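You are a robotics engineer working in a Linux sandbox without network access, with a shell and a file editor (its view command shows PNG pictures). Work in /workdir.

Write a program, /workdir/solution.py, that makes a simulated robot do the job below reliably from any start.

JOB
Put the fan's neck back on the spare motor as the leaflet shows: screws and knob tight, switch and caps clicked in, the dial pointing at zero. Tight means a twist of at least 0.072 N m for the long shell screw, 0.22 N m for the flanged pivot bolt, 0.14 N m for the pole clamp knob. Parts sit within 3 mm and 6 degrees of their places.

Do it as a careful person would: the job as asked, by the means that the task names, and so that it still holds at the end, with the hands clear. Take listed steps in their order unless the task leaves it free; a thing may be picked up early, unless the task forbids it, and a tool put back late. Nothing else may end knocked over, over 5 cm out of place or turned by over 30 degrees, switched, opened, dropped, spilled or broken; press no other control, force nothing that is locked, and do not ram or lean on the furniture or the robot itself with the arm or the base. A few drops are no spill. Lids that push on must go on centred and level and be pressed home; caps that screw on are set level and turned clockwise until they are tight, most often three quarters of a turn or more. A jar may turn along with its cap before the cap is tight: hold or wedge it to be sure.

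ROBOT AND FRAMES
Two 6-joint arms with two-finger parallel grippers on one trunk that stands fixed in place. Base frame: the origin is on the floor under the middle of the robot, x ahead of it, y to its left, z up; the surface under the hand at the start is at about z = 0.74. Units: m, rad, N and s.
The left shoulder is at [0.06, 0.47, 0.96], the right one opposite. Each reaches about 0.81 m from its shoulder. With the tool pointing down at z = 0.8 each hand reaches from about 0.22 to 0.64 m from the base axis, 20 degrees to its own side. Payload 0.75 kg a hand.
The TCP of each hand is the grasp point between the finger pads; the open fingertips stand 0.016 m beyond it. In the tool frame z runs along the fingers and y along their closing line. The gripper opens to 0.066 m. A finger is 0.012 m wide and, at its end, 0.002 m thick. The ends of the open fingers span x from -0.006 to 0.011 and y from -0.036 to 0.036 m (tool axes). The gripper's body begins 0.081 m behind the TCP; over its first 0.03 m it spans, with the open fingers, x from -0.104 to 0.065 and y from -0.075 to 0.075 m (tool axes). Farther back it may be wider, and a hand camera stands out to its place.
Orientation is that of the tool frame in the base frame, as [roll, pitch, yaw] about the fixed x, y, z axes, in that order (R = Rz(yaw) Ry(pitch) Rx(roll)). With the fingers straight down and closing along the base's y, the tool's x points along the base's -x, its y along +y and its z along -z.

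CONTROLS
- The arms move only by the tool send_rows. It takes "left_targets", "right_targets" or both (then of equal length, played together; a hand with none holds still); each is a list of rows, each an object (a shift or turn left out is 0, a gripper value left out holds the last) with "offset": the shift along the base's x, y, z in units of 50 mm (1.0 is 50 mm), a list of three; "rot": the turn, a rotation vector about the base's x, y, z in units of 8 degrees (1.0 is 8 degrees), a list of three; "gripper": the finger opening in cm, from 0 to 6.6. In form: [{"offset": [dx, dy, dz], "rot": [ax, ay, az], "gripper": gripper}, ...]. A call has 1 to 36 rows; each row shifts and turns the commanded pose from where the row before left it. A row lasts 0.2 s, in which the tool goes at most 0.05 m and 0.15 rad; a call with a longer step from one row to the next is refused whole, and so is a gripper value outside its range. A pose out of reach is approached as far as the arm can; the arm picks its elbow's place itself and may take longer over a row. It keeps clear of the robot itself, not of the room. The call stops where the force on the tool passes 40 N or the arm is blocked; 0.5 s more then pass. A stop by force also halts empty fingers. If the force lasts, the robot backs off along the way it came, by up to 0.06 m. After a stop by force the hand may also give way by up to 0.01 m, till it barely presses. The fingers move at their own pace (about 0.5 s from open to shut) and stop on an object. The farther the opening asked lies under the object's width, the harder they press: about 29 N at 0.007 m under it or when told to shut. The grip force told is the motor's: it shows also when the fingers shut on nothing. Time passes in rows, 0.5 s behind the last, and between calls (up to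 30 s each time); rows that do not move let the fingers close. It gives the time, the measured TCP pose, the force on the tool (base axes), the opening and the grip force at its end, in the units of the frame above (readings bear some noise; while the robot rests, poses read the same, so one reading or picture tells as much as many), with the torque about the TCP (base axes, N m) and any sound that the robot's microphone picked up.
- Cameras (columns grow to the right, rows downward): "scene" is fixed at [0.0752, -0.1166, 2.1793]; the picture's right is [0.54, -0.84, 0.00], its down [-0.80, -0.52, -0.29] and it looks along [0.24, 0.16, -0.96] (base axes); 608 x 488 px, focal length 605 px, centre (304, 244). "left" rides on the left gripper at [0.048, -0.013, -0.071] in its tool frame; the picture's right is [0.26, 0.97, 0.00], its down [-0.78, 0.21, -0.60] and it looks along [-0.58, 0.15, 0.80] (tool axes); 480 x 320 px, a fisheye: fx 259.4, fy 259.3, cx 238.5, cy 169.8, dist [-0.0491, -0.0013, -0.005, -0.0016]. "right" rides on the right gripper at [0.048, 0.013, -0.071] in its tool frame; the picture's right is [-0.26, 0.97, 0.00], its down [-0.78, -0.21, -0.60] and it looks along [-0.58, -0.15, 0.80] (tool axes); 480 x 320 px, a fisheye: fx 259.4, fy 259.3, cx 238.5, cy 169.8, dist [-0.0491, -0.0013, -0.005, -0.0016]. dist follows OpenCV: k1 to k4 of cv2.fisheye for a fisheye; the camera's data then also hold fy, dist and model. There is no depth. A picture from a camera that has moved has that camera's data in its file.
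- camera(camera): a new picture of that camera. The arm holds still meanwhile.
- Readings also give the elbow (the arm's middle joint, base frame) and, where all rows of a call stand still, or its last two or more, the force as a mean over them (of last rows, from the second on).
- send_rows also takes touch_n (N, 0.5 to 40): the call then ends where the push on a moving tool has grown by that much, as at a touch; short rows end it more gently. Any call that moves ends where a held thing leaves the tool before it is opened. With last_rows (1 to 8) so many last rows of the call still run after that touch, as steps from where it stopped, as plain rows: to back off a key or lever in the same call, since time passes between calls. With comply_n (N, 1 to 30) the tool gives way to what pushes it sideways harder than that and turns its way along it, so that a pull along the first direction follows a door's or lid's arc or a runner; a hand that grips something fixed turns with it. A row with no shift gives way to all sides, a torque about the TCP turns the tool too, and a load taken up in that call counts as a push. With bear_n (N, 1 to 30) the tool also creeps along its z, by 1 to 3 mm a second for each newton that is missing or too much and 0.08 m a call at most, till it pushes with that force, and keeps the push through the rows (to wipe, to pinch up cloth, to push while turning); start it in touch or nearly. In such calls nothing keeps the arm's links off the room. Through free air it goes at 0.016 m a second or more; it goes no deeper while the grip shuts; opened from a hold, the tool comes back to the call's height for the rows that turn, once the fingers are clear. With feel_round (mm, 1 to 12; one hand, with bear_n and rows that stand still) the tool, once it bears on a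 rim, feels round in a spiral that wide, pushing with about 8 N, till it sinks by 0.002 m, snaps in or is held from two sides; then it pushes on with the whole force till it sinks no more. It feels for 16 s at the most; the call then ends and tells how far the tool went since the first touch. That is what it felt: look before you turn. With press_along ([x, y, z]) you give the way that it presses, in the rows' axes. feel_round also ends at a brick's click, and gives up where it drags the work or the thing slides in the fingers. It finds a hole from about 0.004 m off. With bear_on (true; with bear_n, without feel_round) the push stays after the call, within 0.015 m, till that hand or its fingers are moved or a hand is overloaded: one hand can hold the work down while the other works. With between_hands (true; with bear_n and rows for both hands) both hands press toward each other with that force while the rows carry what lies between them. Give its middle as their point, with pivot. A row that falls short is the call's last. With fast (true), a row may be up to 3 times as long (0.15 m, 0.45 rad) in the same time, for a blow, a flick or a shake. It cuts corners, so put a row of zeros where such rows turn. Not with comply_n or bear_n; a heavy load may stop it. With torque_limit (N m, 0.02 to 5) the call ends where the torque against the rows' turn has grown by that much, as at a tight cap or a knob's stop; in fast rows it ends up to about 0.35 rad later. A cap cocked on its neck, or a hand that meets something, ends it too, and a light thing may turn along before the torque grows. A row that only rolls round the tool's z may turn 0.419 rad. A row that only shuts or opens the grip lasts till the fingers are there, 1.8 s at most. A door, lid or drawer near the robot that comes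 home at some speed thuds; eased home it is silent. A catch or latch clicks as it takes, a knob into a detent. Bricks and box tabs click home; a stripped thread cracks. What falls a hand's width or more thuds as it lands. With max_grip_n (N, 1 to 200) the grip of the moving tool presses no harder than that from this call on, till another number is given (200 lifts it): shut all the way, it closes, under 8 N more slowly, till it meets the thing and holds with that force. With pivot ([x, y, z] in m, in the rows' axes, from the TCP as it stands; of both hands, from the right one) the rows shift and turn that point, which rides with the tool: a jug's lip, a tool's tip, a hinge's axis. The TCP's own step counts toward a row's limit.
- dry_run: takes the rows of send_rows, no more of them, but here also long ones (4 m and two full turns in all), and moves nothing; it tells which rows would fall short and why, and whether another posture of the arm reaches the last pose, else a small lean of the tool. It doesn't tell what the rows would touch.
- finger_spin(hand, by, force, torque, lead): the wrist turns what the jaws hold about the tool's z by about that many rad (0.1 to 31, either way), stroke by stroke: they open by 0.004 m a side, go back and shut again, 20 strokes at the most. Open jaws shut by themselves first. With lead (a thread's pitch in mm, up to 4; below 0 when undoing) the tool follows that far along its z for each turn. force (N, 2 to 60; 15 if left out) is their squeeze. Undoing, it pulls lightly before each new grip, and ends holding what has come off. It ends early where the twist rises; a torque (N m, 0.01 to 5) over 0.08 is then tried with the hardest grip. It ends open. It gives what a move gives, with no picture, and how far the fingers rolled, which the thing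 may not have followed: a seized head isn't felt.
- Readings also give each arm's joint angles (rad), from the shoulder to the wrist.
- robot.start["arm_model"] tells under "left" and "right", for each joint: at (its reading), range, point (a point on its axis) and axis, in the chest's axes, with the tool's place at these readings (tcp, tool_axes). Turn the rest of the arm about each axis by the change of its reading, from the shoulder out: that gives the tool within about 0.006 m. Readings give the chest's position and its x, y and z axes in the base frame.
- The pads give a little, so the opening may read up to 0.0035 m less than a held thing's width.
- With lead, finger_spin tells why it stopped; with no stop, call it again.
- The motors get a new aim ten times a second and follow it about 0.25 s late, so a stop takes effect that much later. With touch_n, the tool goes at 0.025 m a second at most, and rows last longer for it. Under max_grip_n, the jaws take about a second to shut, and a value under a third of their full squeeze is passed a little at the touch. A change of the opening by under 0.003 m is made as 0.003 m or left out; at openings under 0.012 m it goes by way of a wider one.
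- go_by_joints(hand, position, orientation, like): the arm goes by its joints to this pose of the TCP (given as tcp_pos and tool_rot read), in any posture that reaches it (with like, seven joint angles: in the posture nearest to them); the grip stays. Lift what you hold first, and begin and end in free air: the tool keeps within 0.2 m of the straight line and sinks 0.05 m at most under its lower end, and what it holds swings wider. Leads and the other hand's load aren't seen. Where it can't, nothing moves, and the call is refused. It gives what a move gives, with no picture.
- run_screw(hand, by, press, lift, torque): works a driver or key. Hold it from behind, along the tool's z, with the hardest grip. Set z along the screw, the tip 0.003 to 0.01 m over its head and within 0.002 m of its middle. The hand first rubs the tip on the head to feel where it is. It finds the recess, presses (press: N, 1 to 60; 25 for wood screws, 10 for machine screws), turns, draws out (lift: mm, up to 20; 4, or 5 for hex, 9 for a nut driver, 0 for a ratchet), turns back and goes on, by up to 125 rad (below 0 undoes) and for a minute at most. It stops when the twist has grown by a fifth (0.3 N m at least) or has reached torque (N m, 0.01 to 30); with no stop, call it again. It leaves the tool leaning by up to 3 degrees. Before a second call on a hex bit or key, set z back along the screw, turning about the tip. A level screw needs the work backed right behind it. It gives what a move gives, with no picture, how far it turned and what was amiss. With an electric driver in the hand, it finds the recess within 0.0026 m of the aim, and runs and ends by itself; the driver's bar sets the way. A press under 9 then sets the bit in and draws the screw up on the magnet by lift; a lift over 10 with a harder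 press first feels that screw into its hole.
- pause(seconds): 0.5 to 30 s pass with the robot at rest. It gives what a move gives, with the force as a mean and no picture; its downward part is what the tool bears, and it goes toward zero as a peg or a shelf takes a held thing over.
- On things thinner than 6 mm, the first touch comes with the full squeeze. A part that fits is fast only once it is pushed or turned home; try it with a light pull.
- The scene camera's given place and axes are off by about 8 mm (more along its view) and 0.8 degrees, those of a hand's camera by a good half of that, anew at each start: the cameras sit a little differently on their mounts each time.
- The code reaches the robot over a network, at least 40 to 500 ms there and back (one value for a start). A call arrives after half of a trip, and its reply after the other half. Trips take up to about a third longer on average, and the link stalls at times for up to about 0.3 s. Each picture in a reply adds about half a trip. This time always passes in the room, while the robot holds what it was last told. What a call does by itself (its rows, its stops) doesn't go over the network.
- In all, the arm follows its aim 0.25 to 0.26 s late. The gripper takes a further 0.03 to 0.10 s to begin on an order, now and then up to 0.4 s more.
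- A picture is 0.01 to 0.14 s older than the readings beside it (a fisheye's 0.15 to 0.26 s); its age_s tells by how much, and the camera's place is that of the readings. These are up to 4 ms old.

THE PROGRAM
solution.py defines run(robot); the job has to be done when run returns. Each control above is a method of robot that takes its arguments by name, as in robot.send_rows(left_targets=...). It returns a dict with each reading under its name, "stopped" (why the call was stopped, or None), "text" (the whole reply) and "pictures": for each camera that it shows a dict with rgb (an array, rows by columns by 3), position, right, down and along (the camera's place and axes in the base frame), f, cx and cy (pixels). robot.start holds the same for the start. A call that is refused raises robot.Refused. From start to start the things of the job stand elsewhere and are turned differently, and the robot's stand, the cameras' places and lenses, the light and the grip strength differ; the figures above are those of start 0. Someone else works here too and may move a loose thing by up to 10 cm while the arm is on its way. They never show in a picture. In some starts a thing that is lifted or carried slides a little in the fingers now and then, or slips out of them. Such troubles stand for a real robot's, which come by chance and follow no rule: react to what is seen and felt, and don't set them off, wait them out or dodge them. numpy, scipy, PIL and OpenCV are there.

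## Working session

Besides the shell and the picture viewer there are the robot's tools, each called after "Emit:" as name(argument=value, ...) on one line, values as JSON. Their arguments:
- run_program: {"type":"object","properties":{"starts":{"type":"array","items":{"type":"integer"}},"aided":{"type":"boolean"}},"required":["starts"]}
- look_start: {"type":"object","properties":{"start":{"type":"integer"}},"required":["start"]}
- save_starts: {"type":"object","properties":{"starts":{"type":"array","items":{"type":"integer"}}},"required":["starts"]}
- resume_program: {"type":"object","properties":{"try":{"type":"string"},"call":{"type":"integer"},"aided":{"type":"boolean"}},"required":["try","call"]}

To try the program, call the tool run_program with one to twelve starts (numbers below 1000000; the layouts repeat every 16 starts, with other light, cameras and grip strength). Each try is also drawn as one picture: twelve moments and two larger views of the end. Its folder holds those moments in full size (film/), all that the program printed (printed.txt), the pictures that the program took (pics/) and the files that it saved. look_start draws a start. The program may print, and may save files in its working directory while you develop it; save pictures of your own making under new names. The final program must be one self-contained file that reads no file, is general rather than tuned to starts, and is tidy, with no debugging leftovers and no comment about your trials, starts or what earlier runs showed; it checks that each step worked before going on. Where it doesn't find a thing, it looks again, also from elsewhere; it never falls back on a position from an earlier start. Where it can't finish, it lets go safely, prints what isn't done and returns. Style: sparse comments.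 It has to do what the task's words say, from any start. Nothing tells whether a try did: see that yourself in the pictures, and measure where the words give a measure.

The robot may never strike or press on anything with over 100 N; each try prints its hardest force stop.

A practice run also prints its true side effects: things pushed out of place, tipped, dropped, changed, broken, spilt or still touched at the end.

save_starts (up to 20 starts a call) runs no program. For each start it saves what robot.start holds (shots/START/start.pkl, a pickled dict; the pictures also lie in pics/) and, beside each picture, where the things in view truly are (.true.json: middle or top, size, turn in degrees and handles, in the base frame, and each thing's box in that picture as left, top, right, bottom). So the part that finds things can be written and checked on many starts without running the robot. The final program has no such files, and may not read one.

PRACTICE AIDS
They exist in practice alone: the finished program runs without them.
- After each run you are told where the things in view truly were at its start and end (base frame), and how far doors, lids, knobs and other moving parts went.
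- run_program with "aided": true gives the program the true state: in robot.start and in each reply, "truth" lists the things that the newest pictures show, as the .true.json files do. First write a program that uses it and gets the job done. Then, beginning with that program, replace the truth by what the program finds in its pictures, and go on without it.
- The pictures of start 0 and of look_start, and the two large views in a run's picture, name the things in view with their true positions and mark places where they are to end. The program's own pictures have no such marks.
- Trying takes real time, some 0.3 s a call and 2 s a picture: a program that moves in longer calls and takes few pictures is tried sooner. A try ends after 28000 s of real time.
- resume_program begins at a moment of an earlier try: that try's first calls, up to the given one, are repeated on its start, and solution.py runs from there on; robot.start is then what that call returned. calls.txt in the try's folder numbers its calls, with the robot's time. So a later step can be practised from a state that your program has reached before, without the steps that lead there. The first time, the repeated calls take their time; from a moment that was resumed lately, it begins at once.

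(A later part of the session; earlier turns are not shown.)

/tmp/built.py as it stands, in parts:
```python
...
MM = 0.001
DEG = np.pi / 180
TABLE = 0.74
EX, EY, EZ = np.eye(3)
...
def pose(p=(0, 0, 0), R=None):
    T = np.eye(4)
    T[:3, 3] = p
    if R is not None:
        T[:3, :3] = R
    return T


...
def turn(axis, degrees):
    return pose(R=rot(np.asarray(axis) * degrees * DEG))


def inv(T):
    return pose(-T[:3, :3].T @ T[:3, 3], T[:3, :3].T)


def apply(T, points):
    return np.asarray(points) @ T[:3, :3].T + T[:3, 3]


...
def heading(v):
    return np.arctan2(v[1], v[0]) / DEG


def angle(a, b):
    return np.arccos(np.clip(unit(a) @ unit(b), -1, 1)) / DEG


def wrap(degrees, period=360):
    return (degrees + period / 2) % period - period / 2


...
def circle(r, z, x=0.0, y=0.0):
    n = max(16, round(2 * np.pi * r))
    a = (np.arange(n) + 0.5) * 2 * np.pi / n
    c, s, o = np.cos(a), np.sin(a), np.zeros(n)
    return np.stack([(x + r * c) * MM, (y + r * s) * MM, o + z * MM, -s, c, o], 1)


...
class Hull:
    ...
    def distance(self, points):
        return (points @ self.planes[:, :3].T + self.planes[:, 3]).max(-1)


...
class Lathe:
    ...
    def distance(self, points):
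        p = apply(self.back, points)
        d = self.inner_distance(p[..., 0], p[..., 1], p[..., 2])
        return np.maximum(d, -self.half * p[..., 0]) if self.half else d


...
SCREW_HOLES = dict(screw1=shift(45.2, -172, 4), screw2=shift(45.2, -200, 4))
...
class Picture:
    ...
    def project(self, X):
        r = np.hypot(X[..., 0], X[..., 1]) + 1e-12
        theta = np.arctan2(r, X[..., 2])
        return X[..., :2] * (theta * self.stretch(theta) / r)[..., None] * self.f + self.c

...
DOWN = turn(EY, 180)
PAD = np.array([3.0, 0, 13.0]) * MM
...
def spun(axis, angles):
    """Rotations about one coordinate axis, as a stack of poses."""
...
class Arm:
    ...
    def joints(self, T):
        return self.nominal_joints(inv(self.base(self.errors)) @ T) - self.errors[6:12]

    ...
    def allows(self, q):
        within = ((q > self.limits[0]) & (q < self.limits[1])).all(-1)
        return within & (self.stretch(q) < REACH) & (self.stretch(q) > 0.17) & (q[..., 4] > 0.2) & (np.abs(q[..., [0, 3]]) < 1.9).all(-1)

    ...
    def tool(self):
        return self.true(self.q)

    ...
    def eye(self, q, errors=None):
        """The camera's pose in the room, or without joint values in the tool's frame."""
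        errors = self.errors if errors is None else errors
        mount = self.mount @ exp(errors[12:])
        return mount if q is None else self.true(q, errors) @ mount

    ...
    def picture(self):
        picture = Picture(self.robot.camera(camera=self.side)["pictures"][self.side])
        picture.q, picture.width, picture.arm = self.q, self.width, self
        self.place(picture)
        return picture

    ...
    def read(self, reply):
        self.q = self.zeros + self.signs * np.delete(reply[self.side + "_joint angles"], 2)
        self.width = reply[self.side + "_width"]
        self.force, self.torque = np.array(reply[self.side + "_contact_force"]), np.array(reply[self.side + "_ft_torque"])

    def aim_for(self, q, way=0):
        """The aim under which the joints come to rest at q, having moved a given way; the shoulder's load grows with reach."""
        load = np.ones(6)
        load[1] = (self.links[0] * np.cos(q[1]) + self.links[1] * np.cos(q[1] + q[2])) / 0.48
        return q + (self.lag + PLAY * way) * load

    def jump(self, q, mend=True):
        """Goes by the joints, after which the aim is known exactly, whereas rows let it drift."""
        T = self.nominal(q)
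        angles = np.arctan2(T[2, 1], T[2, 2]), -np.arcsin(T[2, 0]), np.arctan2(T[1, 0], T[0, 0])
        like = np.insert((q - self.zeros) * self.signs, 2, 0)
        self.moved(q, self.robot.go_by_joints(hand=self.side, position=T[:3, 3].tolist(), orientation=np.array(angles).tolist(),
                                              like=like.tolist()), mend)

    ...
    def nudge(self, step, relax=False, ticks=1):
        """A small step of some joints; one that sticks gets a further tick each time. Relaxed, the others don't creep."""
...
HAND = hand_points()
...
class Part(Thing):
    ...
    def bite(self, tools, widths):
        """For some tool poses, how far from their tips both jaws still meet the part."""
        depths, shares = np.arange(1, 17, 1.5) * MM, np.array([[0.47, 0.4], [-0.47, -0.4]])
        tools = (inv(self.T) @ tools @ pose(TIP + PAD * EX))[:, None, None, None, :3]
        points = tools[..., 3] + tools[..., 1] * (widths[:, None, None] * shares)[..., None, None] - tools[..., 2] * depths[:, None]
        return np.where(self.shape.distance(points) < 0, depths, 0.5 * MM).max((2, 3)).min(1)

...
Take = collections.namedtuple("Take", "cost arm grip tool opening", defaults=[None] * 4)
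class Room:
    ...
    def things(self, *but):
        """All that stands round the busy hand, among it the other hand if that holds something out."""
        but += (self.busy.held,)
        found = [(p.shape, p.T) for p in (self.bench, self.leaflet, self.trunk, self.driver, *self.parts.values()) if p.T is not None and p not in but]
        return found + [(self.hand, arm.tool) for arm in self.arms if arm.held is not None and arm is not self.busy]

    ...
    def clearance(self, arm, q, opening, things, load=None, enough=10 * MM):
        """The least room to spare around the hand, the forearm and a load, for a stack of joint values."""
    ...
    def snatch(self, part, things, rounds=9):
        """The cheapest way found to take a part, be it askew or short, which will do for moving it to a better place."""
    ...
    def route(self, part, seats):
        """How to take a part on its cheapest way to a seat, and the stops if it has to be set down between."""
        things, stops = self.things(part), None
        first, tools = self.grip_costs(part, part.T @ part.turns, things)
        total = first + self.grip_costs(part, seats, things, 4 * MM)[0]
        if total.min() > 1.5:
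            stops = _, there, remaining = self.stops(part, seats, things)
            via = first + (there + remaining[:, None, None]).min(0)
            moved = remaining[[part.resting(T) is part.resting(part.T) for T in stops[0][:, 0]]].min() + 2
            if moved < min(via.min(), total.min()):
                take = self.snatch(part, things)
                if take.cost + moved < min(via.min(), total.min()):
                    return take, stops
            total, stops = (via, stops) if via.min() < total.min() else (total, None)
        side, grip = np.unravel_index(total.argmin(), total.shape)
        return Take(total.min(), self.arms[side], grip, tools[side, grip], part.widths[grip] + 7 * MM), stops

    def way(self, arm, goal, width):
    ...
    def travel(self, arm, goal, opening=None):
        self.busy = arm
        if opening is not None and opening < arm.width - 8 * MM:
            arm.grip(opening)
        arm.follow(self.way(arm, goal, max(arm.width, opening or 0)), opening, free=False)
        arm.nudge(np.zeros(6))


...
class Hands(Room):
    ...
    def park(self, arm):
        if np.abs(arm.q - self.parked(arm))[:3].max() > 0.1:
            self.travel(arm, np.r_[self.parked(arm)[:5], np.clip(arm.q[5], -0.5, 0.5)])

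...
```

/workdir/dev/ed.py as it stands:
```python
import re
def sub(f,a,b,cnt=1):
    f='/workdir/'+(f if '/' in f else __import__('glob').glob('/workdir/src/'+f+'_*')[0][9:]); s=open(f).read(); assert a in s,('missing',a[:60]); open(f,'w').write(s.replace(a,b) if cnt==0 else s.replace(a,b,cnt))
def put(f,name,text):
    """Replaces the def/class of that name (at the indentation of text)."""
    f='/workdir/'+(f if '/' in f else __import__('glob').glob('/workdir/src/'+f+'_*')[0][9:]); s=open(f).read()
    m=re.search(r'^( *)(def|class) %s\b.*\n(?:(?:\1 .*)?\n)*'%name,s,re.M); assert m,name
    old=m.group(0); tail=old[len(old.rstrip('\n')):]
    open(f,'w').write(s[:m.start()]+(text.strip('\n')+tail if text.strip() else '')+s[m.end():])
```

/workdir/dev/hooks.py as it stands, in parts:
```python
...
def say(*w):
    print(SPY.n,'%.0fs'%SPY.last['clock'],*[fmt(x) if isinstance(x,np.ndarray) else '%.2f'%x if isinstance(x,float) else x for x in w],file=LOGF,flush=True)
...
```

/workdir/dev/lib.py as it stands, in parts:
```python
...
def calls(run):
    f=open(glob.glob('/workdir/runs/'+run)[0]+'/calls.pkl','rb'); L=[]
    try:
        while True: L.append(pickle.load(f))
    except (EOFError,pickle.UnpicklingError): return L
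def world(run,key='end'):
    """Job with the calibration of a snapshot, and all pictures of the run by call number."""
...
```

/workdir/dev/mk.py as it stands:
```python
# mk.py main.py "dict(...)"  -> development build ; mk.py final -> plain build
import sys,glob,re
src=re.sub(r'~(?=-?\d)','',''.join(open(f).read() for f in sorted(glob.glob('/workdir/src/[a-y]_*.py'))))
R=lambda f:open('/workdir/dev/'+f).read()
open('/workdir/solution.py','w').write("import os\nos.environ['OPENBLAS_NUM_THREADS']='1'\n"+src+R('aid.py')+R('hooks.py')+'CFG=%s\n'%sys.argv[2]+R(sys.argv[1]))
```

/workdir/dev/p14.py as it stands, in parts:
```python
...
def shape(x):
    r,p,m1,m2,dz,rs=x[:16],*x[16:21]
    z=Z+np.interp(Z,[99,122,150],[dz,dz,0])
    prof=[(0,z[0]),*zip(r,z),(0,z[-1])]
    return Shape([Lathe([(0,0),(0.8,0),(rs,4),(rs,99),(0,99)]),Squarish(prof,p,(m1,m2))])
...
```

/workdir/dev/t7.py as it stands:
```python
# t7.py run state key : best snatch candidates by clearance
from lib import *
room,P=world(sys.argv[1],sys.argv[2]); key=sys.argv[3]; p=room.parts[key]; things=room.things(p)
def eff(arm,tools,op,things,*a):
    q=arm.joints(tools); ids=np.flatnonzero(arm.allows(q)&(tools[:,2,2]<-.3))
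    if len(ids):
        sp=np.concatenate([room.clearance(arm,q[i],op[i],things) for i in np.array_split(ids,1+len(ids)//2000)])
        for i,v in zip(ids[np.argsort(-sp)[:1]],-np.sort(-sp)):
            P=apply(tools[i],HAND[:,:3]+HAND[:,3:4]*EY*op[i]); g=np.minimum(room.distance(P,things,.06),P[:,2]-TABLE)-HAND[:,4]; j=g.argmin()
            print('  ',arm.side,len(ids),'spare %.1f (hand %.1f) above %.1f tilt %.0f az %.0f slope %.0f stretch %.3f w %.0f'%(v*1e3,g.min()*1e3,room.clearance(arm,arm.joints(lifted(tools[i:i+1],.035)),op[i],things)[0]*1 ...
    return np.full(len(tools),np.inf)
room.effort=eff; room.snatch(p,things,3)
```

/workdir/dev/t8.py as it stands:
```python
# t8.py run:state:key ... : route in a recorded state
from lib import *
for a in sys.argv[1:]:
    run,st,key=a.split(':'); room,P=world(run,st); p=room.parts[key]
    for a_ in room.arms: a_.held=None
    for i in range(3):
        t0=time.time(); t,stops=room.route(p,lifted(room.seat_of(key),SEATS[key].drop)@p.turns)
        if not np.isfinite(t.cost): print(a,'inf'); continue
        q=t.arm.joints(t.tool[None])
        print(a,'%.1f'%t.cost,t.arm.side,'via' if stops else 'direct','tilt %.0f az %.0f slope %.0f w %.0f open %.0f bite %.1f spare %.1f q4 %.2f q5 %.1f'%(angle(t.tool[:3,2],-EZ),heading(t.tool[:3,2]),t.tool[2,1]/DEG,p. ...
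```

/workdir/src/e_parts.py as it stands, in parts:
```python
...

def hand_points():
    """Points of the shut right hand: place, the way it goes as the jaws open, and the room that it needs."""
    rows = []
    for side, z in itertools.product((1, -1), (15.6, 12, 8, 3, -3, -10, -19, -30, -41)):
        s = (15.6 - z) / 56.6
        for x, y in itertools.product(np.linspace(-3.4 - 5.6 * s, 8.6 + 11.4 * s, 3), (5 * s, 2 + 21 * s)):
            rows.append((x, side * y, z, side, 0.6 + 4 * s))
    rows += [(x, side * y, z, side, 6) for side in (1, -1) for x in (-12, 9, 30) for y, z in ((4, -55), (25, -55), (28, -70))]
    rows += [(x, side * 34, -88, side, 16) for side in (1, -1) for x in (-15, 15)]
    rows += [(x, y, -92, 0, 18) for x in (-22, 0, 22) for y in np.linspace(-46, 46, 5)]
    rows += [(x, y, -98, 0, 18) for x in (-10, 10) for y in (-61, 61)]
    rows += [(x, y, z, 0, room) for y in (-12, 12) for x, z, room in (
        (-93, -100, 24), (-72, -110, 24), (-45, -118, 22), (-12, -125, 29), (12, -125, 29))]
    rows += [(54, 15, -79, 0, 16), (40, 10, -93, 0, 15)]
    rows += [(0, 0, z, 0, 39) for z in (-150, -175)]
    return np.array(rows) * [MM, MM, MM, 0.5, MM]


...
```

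View /workdir/v/a.png

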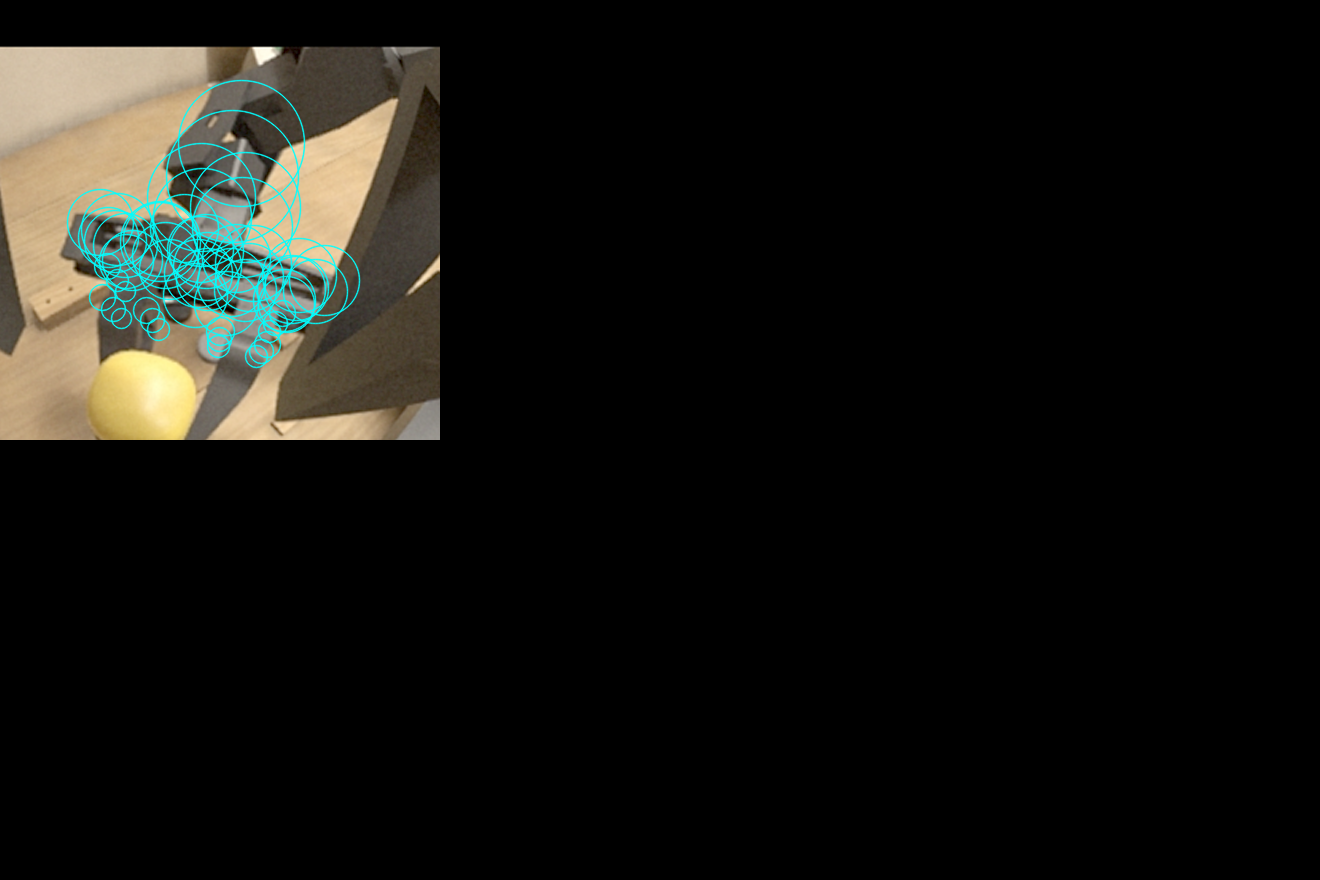

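```bash
cd /workdir/dev; cat m_job.py; cat > m_hand.py <<'E'
def main(job):
    L,R=job.arms
    def hand(roll): return pose([0.33,0.19,0.93])@turn(EZ,70)@turn(EY,-85)@DOWN@turn(EZ,roll)
    job.park(L)
    q=R.joints(hand(0)); say(q)
    job.travel(R,np.r_[q[:3],0,0.8,0],30*MM)
    flip=abs(q[3])>1.6
    def J(roll): 
        return np.r_[q[:3],0,-q[4] if flip else q[4],roll*DEG]
    R.jump(R.aim_for(J(0)))
    c=apply(R.tool,[0,0,-0.115]); say(c*1e3)
    E=inv(L.eye(None))
    for h in (0.2,):
        best=[]
        for yaw in range(0,360,10):
            T=pose(c+EZ*h)@turn(EZ,yaw)@turn(EX,180-12)@E; ql=L.joints(T)
            if L.allows(ql): best.append((abs(ql[5])*0.1+abs(ql[3])*0.3+abs(np.cos((yaw-70)*DEG)),yaw,ql))
        _,yaw,ql=min(best,key=lambda b:b[0]); say(yaw,ql)
        L.jump(np.r_[L.q[0],ql[1:]]); L.jump(L.aim_for(ql))
        for roll in (-170,-135,-90,-45,0,45,90,135,175):
            R.jump(R.aim_for(J(roll))); L.nudge(np.zeros(6)); L.picture()
E
python mk.py m_hand.py "dict(state=('035_start103','ring'))"; grep "STEP ring" ../runs/035_start103/log.txt
```

```text
def main(job):
    if not CFG.get('state'):
        job.survey()
        for k,p in job.parts.items(): say('seen',k,p.sure,'MISSING' if p.T is None else off_truth(p,p.T))
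    if CFG.get('first'): exec(CFG['first'],globals(),dict(job=job))
    for key in CFG.get('steps',list(SEATS)):
        snapshot(key)
        try:
            if key in CFG.get('exp',()):
                if not job.parts[key].fitted: job.persist(key,job.advance)
                snapshot('turn_'+key); globals()['exp_'+key](job)
            else: job.fit_part(key)
        except Exception as e:
            say('FAILED',key,e if isinstance(e,Trouble) else traceback.format_exc()); print('FAILED',key,str(e)[:80])
            if any(a.held is job.driver for a in job.arms): break
            try: job.withdraw(job.busy)
            except Exception as e: say('no withdraw',e)
            if key in('lower','upper'): break
        if SPY.truth: say('RESULT',key,off_truth(job.parts[key],job.seat_of(key)))
    job.clear_hands()
def exp_screw2(job):
    if job.arms[0].held is None:
        for k in('screw1','screw2'): job.persist(k,job.twirl); snapshot('twirled')
        job.wield_driver(); snapshot('wield')
    for k in('screw1','screw2'): job.persist(k,job.drive)
    snapshot('stow'); job.stow_driver()
72 138s STEP ring real 173 cpu 31
```

Emit:
resume_program(try="035_start103", call=72, aided=true)

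```text
start 103: the program ran to its end; ended at 180 s after 35 calls; force stops 0; side effects: none; picture: runs/036_start103/film.png
truly, at the start (base frame, m): toothed tilt ring middle [0.298, 0.03, 0.744], turned -64.0 degrees; lower neck shell middle [0.412, 0.389, 0.757], turned 90.0 degrees; black capacitor middle [0.454, -0.03, 0.755], turned -50.0 degrees; orange terminal block middle [0.441, 0.087, 0.752], turned 76.0 degrees; black pole sleeve middle [0.396, 0.021, 0.756], turned 86.0 degrees; upper neck shell middle [0.439, 0.626, 0.758], turned -145.0 degrees; red fibre washer middle [0.271, -0.096, 0.742], turned -62.0 degrees; rotary speed switch middle [0.518, 0.112, 0.754], turned 90.0 degrees; long shell screw middle [0.555, 0.058, 0.766], turned -90.0 degrees; long shell screw middle [0.555, 0.03, 0.766], turned -90.0 degrees; flanged pivot bolt middle [0.408, 0.101, 0.755], turned -7.0 degrees; grey pivot cap middle [0.361, -0.043, 0.747], turned -80.0 degrees; pointer dial middle [0.458, -0.167, 0.751], turned 1.0 degrees; rubber cord bush middle [0.289, 0.131, 0.749], turned -165.0 degrees; pole clamp knob middle [0.644, -0.033, 0.753], turned 115.0 degrees; yellow cross screwdriver middle [0.519, -0.125, 0.848], turned 83.0 degrees
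truly, at the end (base frame, m): lower neck shell middle [0.412, 0.389, 0.757], turned 90.0 degrees; black capacitor middle [0.454, -0.03, 0.755], turned -50.0 degrees; black pole sleeve middle [0.396, 0.021, 0.756], turned 86.0 degrees; upper neck shell middle [0.439, 0.626, 0.758], turned -145.0 degrees; red fibre washer middle [0.271, -0.096, 0.742], turned -62.0 degrees; rotary speed switch middle [0.518, 0.112, 0.754], turned 90.0 degrees; grey pivot cap middle [0.361, -0.043, 0.747], turned -80.0 degrees; pointer dial middle [0.458, -0.167, 0.751], turned 1.0 degrees; rubber cord bush middle [0.289, 0.131, 0.749], turned -165.0 degrees; pole clamp knob middle [0.644, -0.033, 0.753], turned 115.0 degrees; yellow cross screwdriver middle [0.519, -0.125, 0.848], turned 83.0 degrees
```

```bash
cd /workdir/dev; export OMP_NUM_THREADS=1 OPENBLAS_NUM_THREADS=1; cat > w6.py <<'E'
from lib import *
job,P=world('036_start103'); ims=[]; R=job.arms[1]
for n,name,k,r in calls('036_start103'):
    if 'clock' in r: last=r
    if n in P:
        p=P[n]; R.read(last); T=R.tool; e=apply(inv(T),p.T[:3,3]); a=heading(e)
        if abs(wrap(a*4))>100 or len(ims)>3: continue
        u=turn(EZ,round(a/90)*90+90)[:3,0]; K=2.6
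        U,Z=np.meshgrid(np.arange(-115,115,1/K),np.arange(-210,25,1/K)); X=(U[...,None]*u+Z[...,None]*EZ)*MM
        uv=p.project(apply(inv(p.T)@T,X)).astype('f4'); im=cv2.remap(p.rgb[:,:,::-1].copy(),uv,None,cv2.INTER_CUBIC); im=(255*(im/255)**0.55).astype(np.uint8)
        for g in range(-100,101,20):
            for z in range(-200,21,20): cv2.circle(im,(int((g+115)*K),int((z+210)*K)),2 if g==0 or z%100==0 else 1,(0,0,255),-1)
        if len(sys.argv)>1:
            m=np.zeros(im.shape[:2],np.uint8)
            for L,r_ in zip(HAND[:,:3]+HAND[:,3:4]*EY*R.width,HAND[:,4]):
                nrm=np.cross(u,EZ); t=(e@nrm)/((e-L)@nrm); Y=e+t*(L-e); cv2.circle(m,(int((Y@u*1e3+115)*K),int((Y[2]*1e3+210)*K)),int(r_*1e3*t*K),255,-1)
            cv2.drawContours(im,cv2.findContours(m,cv2.RETR_EXTERNAL,cv2.CHAIN_APPROX_NONE)[0],-1,(255,255,0),1)
        cv2.putText(im,'eye %s u %s w %.0f'%((e*1e3).round(),u.round(),R.width*1e3),(3,14),0,0.5,(0,120,0),1); ims.append(im)
cv2.imwrite('/workdir/v/a.png',np.vstack([np.hstack(ims[:2]),np.hstack(ims[2:4])]))
E
python w6.py 1
```

```text
(no output)
```

View /workdir/v/a.png

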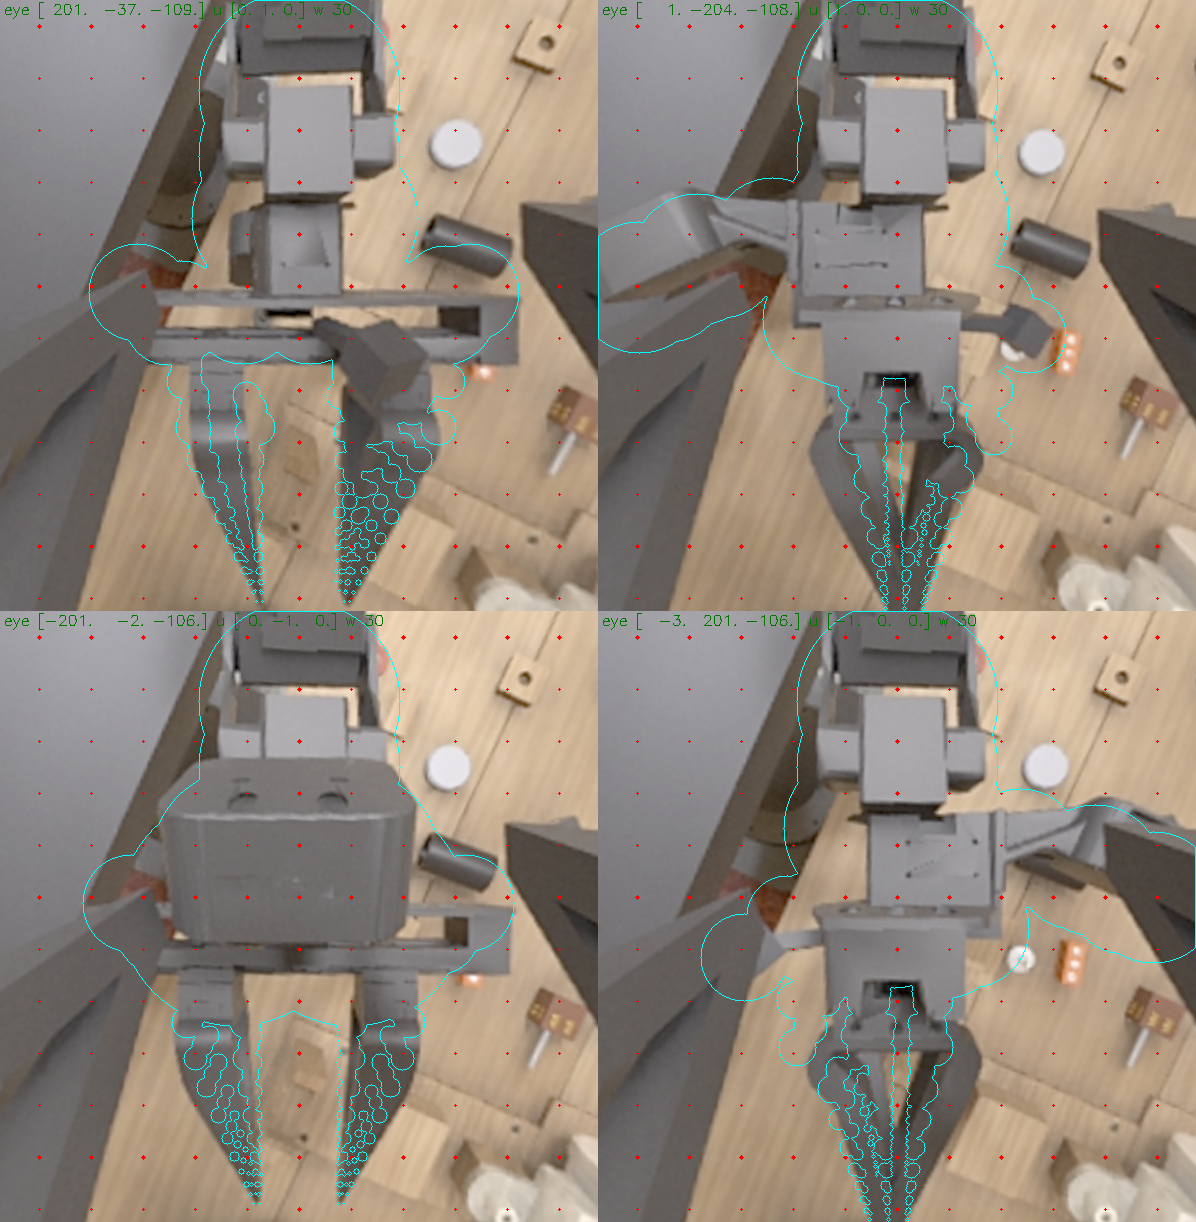

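```bash
cd /workdir/dev; export OMP_NUM_THREADS=1 OPENBLAS_NUM_THREADS=1; python - <<'E'
from ed import *
put('e','hand_points','''
def hand_points():
    """Points of the shut right hand: place, the way it goes as the jaws open, and the room that it needs."""
    rows = []
    for side, z in itertools.product((1, -1), (15.6, 12, 8, 3, -3, -10, -19, -30, -41)):
        s = (15.6 - z) / 56.6
        for x, y in itertools.product(np.linspace(-3.4 - 16 * s, 8.6 + 12.4 * s, 3), (5 * s, 2 + 19 * s)):
            rows.append((x, side * y, z, side, 0.6 + 4 * s))
    rows += [(x, side * y, -53, side, 6) for side in (1, -1) for x in (-22, 0, 23) for y in (5, 21)]
    rows += [(x, side * 15, -66, side, 12) for side in (1, -1) for x in (-12, 12)]
    rows += [(x, y, -86, 0, 15.5) for x in (-7, 7) for y in np.linspace(-65, 65, 9)]
    rows += [(x, y, z, 0, 20) for y in (-9, 9) for x, z in ((-93, -100), (-80, -116))]
    rows += [(-52, 0, -118, 0, 22), (-22, 0, -115, 0, 25), (-5, 0, -115, 0, 21), (54, 15, -80, 0, 14), (35, 8, -88, 0, 7)]
    rows += [(0, 0, z, 0, 37) for z in (-152, -178)]
    return np.array(rows) * [MM, MM, MM, 0.5, MM]
''')
E
python t8.py 035_start103:knob:knob 035_start108:sleeve:sleeve; python t7.py 035_start103 knob knob; python t7.py 035_start108 sleeve sleeve
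```

```text
035_start103:knob:knob 8.3 right via tilt 53 az 20 slope 2 w 30 open 39 bite 2.5 spare -0.4 q4 0.49 q5 1.1 [-3.66 -1.32 11.99] 4.0s
035_start103:knob:knob 7.9 right via tilt 53 az 19 slope 1 w 30 open 39 bite 2.5 spare 0.4 q4 0.50 q5 1.1 [-3.96 -1.38 12.07] 3.3s
035_start103:knob:knob 11.1 right via tilt 55 az 19 slope 20 w 30 open 44 bite 2.5 spare 0.4 q4 0.47 q5 1.7 [-3.57 -1.21  8.01] 3.9s
035_start108:sleeve:sleeve 10.4 left via tilt 49 az -11 slope 21 w 52 open 66 bite 2.5 spare -0.4 q4 0.65 q5 1.5 [-10.86  -1.75   3.23] 8.9s
035_start108:sleeve:sleeve 9.9 left via tilt 48 az -11 slope 18 w 52 open 66 bite 2.5 spare 1.0 q4 0.67 q5 1.6 [-10.86  -1.75   3.11] 8.9s
035_start108:sleeve:sleeve 10.0 left via tilt 54 az -9 slope -17 w 52 open 66 bite 2.5 spare 2.2 q4 0.63 q5 -1.8 [-10.49  -1.69   2.98] 9.0s
   right 98 spare -2.9 (hand -2.9) above -1.8 tilt 61 az 21 slope -10 stretch 0.572 w 39 [ 54.  15. -80.] [  31. -296.   22.] q5 1.5
   right 207 spare -2.2 (hand -2.2) above -4.0 tilt 61 az 22 slope -9 stretch 0.571 w 39 [ 54.  15. -80.] [  31. -296.   22.] q5 1.5
   right 291 spare 1.3 (hand 2.5) above 1.4 tilt 53 az 19 slope 8 stretch 0.583 w 39 [ 54.  15. -80.] [  25. -272.   43.] q5 1.3
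   left 36 spare 4.1 (hand 4.1) above 9.4 tilt 48 az -10 slope 19 stretch 0.581 w 66 [-3.4 -0.  15.6] [  98. -119.   13.] q5 1.6
   left 253 spare 5.1 (hand 5.1) above 10.0 tilt 46 az -14 slope 29 stretch 0.578 w 66 [ 2.6 -0.  15.6] [  94. -121.   11.] q5 1.4
   right 4 spare -4.2 (hand -4.2) above 9.4 tilt 57 az 32 slope 27 stretch 0.582 w 66 [ 23. -21. -53.] [  55. -225.   28.] q5 1.4
   left 431 spare 6.0 (hand 1.2) above 10.0 tilt 52 az -11 slope 29 stretch 0.571 w 66 [-3.4 -2.  15.6] [  90. -121.    2.] q5 1.1
   right 6 spare -0.6 (hand -0.6) above 10.0 tilt 51 az 35 slope 28 stretch 0.587 w 66 [ 21. -21. -41.] [  62. -222.   30.] q5 0.9
```

```bash
cd /workdir/dev; export OMP_NUM_THREADS=1 OPENBLAS_NUM_THREADS=1; cat > t9.py <<'E'
from lib import *
def scan(room,p,X,azs,slopes,op,things,label,arms):
    A,Ti,S,K,F=[g.ravel() for g in np.meshgrid(azs,np.arange(36,66,2.),slopes,[0],[0,180],indexing='ij')]
    tools=spun(2,A*DEG)@spun(0,S*DEG)@spun(1,-Ti*DEG)@DOWN@spun(2,F*DEG); tools[:,:3,3]=X; tools=tools@pose(-PAD)
    for arm in arms:
        q=arm.joints(tools); ids=np.flatnonzero(arm.allows(q))
        if not len(ids): print(label,arm.side,'unreachable'); continue
        sp=room.clearance(arm,q[ids],op,things); i=ids[sp.argmax()]
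        L=HAND[:,:3]+HAND[:,3:4]*EY*op; L[:,1]*=-np.sign(arm.shoulder[1]); P=apply(tools[i],L); g=np.minimum(room.distance(P,things,.06),P[:,2]-TABLE)-HAND[:,4]; j=g.argmin()
        print(label,arm.side,'spare %.1f az %.0f tilt %.0f slope %.0f flip %d'%(sp.max()*1e3,A[i],Ti[i],S[i],F[i]),HAND[j,:3]*1e3,(apply(inv(room.bench.T),P[j])*1e3).round(),'q1 %.3f'%q[i,1])
room,P=world('035_start103','knob'); p=room.parts['knob']; print(room.arms[1].errors[:3]*1e3,room.arms[1].limits[1][1])
for off,z in ((0,21),(0,24),(-3,22),(-3,24)):
    for sl in ([0],np.arange(-20,21,5.)):
        scan(room,p,p.T[:3,3]+turn(EZ,25)[:3,0]*off*MM+EZ*z*MM,np.arange(10,60,1.),sl,38*MM,room.things(p),'%d %d'%(off,z),room.arms[1:])
    scan(room,p,p.T[:3,3]+turn(EZ,25)[:3,0]*off*MM+EZ*z*MM,np.arange(10,60,1.),sl,38*MM,room.things(p,room.driver),'   no driver',room.arms[1:])
room,P=world('035_start108','sleeve'); p=room.parts['sleeve']; c=p.T[:3,3]; ax=p.T[:3,2]; print(heading(ax))
sc=[room.parts[k] for k in SCREW_HOLES]
for th,l in ((room.things(p),''),(room.things(p,*sc),'no screws')):
    for skew in (0,10,20,30):
        scan(room,p,c+np.array([-9,0,4])*MM,[9-skew],np.arange(-10,11,5.),66*MM,th,l+' ends skew %d'%skew,room.arms[:1])
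        scan(room,p,c+np.array([-9,0,4])*MM,[9+skew],np.arange(-10,11,5.),66*MM,th,l+' ends skew %d'%skew,room.arms[1:])
    for skew in (20,30,40):
        for along in (-17,17):
            scan(room,p,c+ax*along*MM+EZ*2*MM,[-81+skew],np.arange(-30,31,5.),54*MM,th,l+' across %d skew %d'%(along,skew),room.arms[:1])
E
python t9.py | grep -v unreach
```

```text
[ 8.28  0.8  -0.47] -0.15625612888902352
0 21 right spare -8.7 az 24 tilt 62 slope 0 flip 0 [ 54.  15. -80.] [  31. -290.   19.] q1 -0.176
0 21 right spare -2.4 az 28 tilt 58 slope -10 flip 0 [ 54.  15. -80.] [  33. -296.   24.] q1 -0.163
   no driver right spare 10.0 az 11 tilt 46 slope 20 flip 0 [ 8.6 -2.  15.6] [ 135. -280.    8.] q1 -0.156
0 24 right spare -6.3 az 56 tilt 62 slope 0 flip 0 [   0.    0. -152.] [  51. -381.  103.] q1 -0.158
0 24 right spare -0.9 az 30 tilt 56 slope -15 flip 0 [ 21.  21. -41.] [  66. -252.   28.] q1 -0.158
   no driver right spare 10.0 az 10 tilt 46 slope 20 flip 0 [ 8.6 -2.  15.6] [ 135. -281.   11.] q1 -0.160
-3 22 right spare -5.4 az 20 tilt 54 slope 0 flip 0 [ 54.  15. -80.] [  27. -284.   35.] q1 -0.159
-3 22 right spare -1.5 az 32 tilt 52 slope -15 flip 0 [ 21.  21. -41.] [  63. -254.   29.] q1 -0.158
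   no driver right spare 10.0 az 10 tilt 44 slope 20 flip 0 [ 8.6 -2.  15.6] [ 132. -282.    9.] q1 -0.161
-3 24 right spare -3.4 az 20 tilt 54 slope 0 flip 0 [ 54.  15. -80.] [  27. -284.   37.] q1 -0.163
-3 24 right spare 0.6 az 31 tilt 52 slope -15 flip 0 [ 21.  21. -41.] [  63. -253.   31.] q1 -0.156
   no driver right spare 10.0 az 10 tilt 44 slope 20 flip 0 [ 8.6 -2.  15.6] [ 132. -282.   11.] q1 -0.166
-80.86318791338856
 ends skew 10 left spare -3.7 az -1 tilt 54 slope -10 flip 0 [ -7. -65. -86.] [ 37. -71.  73.] q1 -0.164
 ends skew 20 left spare -5.3 az -11 tilt 58 slope 5 flip 0 [ 18.59  17.31 -30.  ] [  56. -189.   25.] q1 -0.162
 ends skew 30 left spare -7.5 az -21 tilt 48 slope 10 flip 0 [  7. -65. -86.] [ 58. -71.  93.] q1 -0.173
 across -17 skew 20 left spare -15.2 az -61 tilt 36 slope 30 flip 0 [ 23. -21. -53.] [108. -73.  78.] q1 -0.258
 across 17 skew 20 left spare -3.6 az -61 tilt 42 slope 25 flip 0 [ 12. -15. -66.] [ 106. -105.   83.] q1 -0.159
 across -17 skew 30 left spare -8.4 az -51 tilt 36 slope 30 flip 0 [ 23. -21. -53.] [ 98. -75.  78.] q1 -0.214
 across 17 skew 30 left spare -7.0 az -51 tilt 52 slope 30 flip 0 [ 18.59  17.31 -30.  ] [  59. -159.    8.] q1 -0.195
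 across -17 skew 40 left spare -5.6 az -41 tilt 38 slope 30 flip 0 [ 21. -21. -41.] [ 97. -80.  69.] q1 -0.161
 across 17 skew 40 left spare -7.6 az -41 tilt 50 slope 15 flip 0 [  7. -65. -86.] [ 93. -78.  93.] q1 -0.172
no screws ends skew 10 left spare 0.7 az -1 tilt 58 slope -10 flip 0 [ -7. -65. -86.] [ 32. -72.  68.] q1 -0.158
no screws ends skew 20 left spare -5.3 az -11 tilt 58 slope 5 flip 0 [ 18.59  17.31 -30.  ] [  56. -189.   25.] q1 -0.162
no screws ends skew 30 left spare -7.5 az -21 tilt 48 slope 10 flip 0 [  7. -65. -86.] [ 58. -71.  93.] q1 -0.173
no screws across -17 skew 20 left spare -15.2 az -61 tilt 36 slope 30 flip 0 [ 23. -21. -53.] [108. -73.  78.] q1 -0.258
no screws across 17 skew 20 left spare -3.6 az -61 tilt 42 slope 25 flip 0 [ 12. -15. -66.] [ 106. -105.   83.] q1 -0.159
no screws across -17 skew 30 left spare -8.4 az -51 tilt 36 slope 30 flip 0 [ 23. -21. -53.] [ 98. -75.  78.] q1 -0.214
no screws across 17 skew 30 left spare -7.0 az -51 tilt 52 slope 30 flip 0 [ 18.59  17.31 -30.  ] [  59. -159.    8.] q1 -0.195
no screws across -17 skew 40 left spare -5.6 az -41 tilt 38 slope 30 flip 0 [ 21. -21. -41.] [ 97. -80.  69.] q1 -0.161
no screws across 17 skew 40 left spare -7.6 az -41 tilt 50 slope 15 flip 0 [  7. -65. -86.] [ 93. -78.  93.] q1 -0.172
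```

```bash
cd /workdir/dev; export OMP_NUM_THREADS=1 OPENBLAS_NUM_THREADS=1; cat t3.py; python - <<'E'
from ed import *
sub('f','return Take(total.min(), self.arms[side]','return Take(first[side, grip] if np.isfinite(total.min()) else np.inf, self.arms[side]')
sub('f',', grip, tools[side, grip], part.widths',', grip,\n                    tools[side, grip], part.widths')
E
(python t3.py 0 1 2 3 4 5 6 7 8 9 10 11 12 13 14 15 > /tmp/t3.txt 2>&1 &) ; python - <<'E'
from lib import *
room,P=world('035_start108','sleeve'); p=room.parts['sleeve']; T0=p.T
for d,a in ((10,0),(20,0),(30,0),(40,0),(45,20),(50,40)):
    p.T=pose(T0[:3,3]+turn(EZ,189)[:3,0]*d*MM)@turn(EZ,a)@pose(R=T0[:3,:3]); t=room.snatch(p,room.things(p))
    print(d,a,'%.1f'%t.cost,t.arm.side,'tilt %.0f az %.0f slope %.0f w %.0f open %.0f bite %.1f'%(angle(t.tool[:3,2],-EZ),heading(t.tool[:3,2]),t.tool[2,1]/DEG,p.widths[t.grip]*1e3,t.opening*1e3,p.bite(t.tool[None],p.widths[[t.grip]])[0]*1e3),(apply(t.tool,PAD)-apply(p.T,p.shape.middle))*1e3)
room,P=world('035_start103','knob'); p=room.parts['knob']; t=room.snatch(p,room.things(p,room.driver))
print('%.1f'%t.cost,t.arm.side,'tilt %.0f az %.0f slope %.0f w %.0f open %.0f bite %.1f'%(angle(t.tool[:3,2],-EZ),heading(t.tool[:3,2]),t.tool[2,1]/DEG,p.widths[t.grip]*1e3,t.opening*1e3,p.bite(t.tool[None],p.widths[[t.grip]])[0]*1e3),(apply(t.tool,PAD)-apply(p.T,p.shape.middle))*1e3)
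E
```

```text
import lib
from lib import *
tl=lambda T:round(angle(T[:3,2],-EZ))
def leg(room,p,take,stops,seats):
    arm=take.arm; grasp=inv(take.tool)@p.T; sl=round(np.degrees(np.arcsin(abs(take.tool[2,1])))); ex=take.opening-p.widths[take.grip]-.007
    txt='%s%d'%(arm.side[0].upper(),tl(take.tool))+('[s%d+%d]'%(sl,ex*1e3) if ex>.001 else '')+'*'*int(p.dislikes[take.grip]>.4)
    arm.q=room.parked(arm)
    try: room.way(arm,arm.joints(room.hover(arm,take.tool,take.opening,.03)),take.opening)
    except Trouble: txt+='NOWAY'
    poses,rem=(seats[None],np.zeros(1)) if stops is None else (stops[0],stops[2])
    tools=poses@inv(grasp); c=room.effort(arm,lifted(np.concatenate(tools),.002),take.opening-.003,room.things(p),32).reshape(len(poses),-1)+np.minimum(rem,30)[:,None]
    if not np.isfinite(c.min()): raise Trouble(txt+'nodown')
    i=np.unravel_index(c.argmin(),c.shape); p.T=poses[i]; rest=p.resting(p.T)
    if stops is not None and abs(rest[2,2]-p.T[2,2])>.01: p.T=pose([*p.T[:2,3],TABLE])@turn(EZ,heading(p.T[:3,2]))@rest
    return txt+'/%d'%tl(tools[i])
for s in map(int,sys.argv[1:]):
    d,truth=shot(s); room=Job(Stub(d)); fill(room,truth); room.driver.T=room.bench.T@DRIVER_HOLE; out=[]; t0=time.time()
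    for k,T in pickle.load(open(f'found/found{s+32}.pkl','rb')).items():
        if T is not None and 'screw' not in k: room.parts[k].T=T
    for k,seat in SEATS.items():
        if k=='lower':
            L=room.bench.T@seat.T; ghost=[(room.parts['lower'].shape,L),(room.parts['upper'].shape,L@SEATS['upper'].T)]; fixed=room.things(*room.parts.values())
            for kk,p in room.parts.items():
                if kk in('ring','lower','screw1','screw2') or room.distance(apply(p.T,p.points),ghost,.13).min()>=.13: continue
                a,b=room.snatch(p,fixed).cost,room.snatch(p,fixed+ghost[:1+(list(SEATS).index(kk)>6)]).cost
                if b>a+1.5:
                    take=room.snatch(p,room.things(p)); out.append('EARLY %s %.1f %.1f %.1f '%(kk,a,b,take.cost))
                    if take.arm: out[-1]+=leg(room,p,take,room.stops(p,L[None],room.things(p)+ghost,(.3,.38,-.25)),None)
        p=room.parts[k]; S=(room.parts[seat.base] if seat.base else room.bench).T@seat.T; txt=k[:4]+':'; worst=0
        try:
            for i in range(5):
                seats=lifted(S,seat.drop)@p.turns
                take,stops=room.route(p,seats); worst=max(worst,take.cost)
                if not np.isfinite(take.cost): raise Trouble('')
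                txt+=leg(room,p,take,stops,seats)
                if stops is None: break
        except Trouble as e: txt+=str(e)+'!!!'; worst=99
        p.T=S
        if worst>float(os.environ.get('W',4)) or '[' in txt or 'NOWAY' in txt: out.append(txt+'(%.0f)'%worst)
    print(s,*out,'%.1fs'%(time.time()-t0),flush=True)
10 0 8.5 left tilt 46 az -8 slope -11 w 52 open 64 bite 2.5 [-10.85  -1.64   4.1 ]
20 0 5.8 left tilt 47 az -5 slope -16 w 52 open 65 bite 5.5 [-10.86  -1.75   1.04]
30 0 5.2 left tilt 46 az -13 slope 13 w 52 open 65 bite 5.5 [7.69 1.22 8.65]
40 0 5.1 left tilt 46 az -8 slope -9 w 52 open 63 bite 5.5 [5.44 0.85 9.54]
45 20 3.9 right tilt 45 az 34 slope 1 w 52 open 60 bite 10.0 [4.82 2.66 9.75]
50 40 3.6 right tilt 38 az 39 slope -5 w 52 open 61 bite 10.0 [-6.41 -6.43 -4.87]
3.9 right tilt 53 az 34 slope 2 w 30 open 38 bite 7.0 [-0.02 -0.02  8.99]
```

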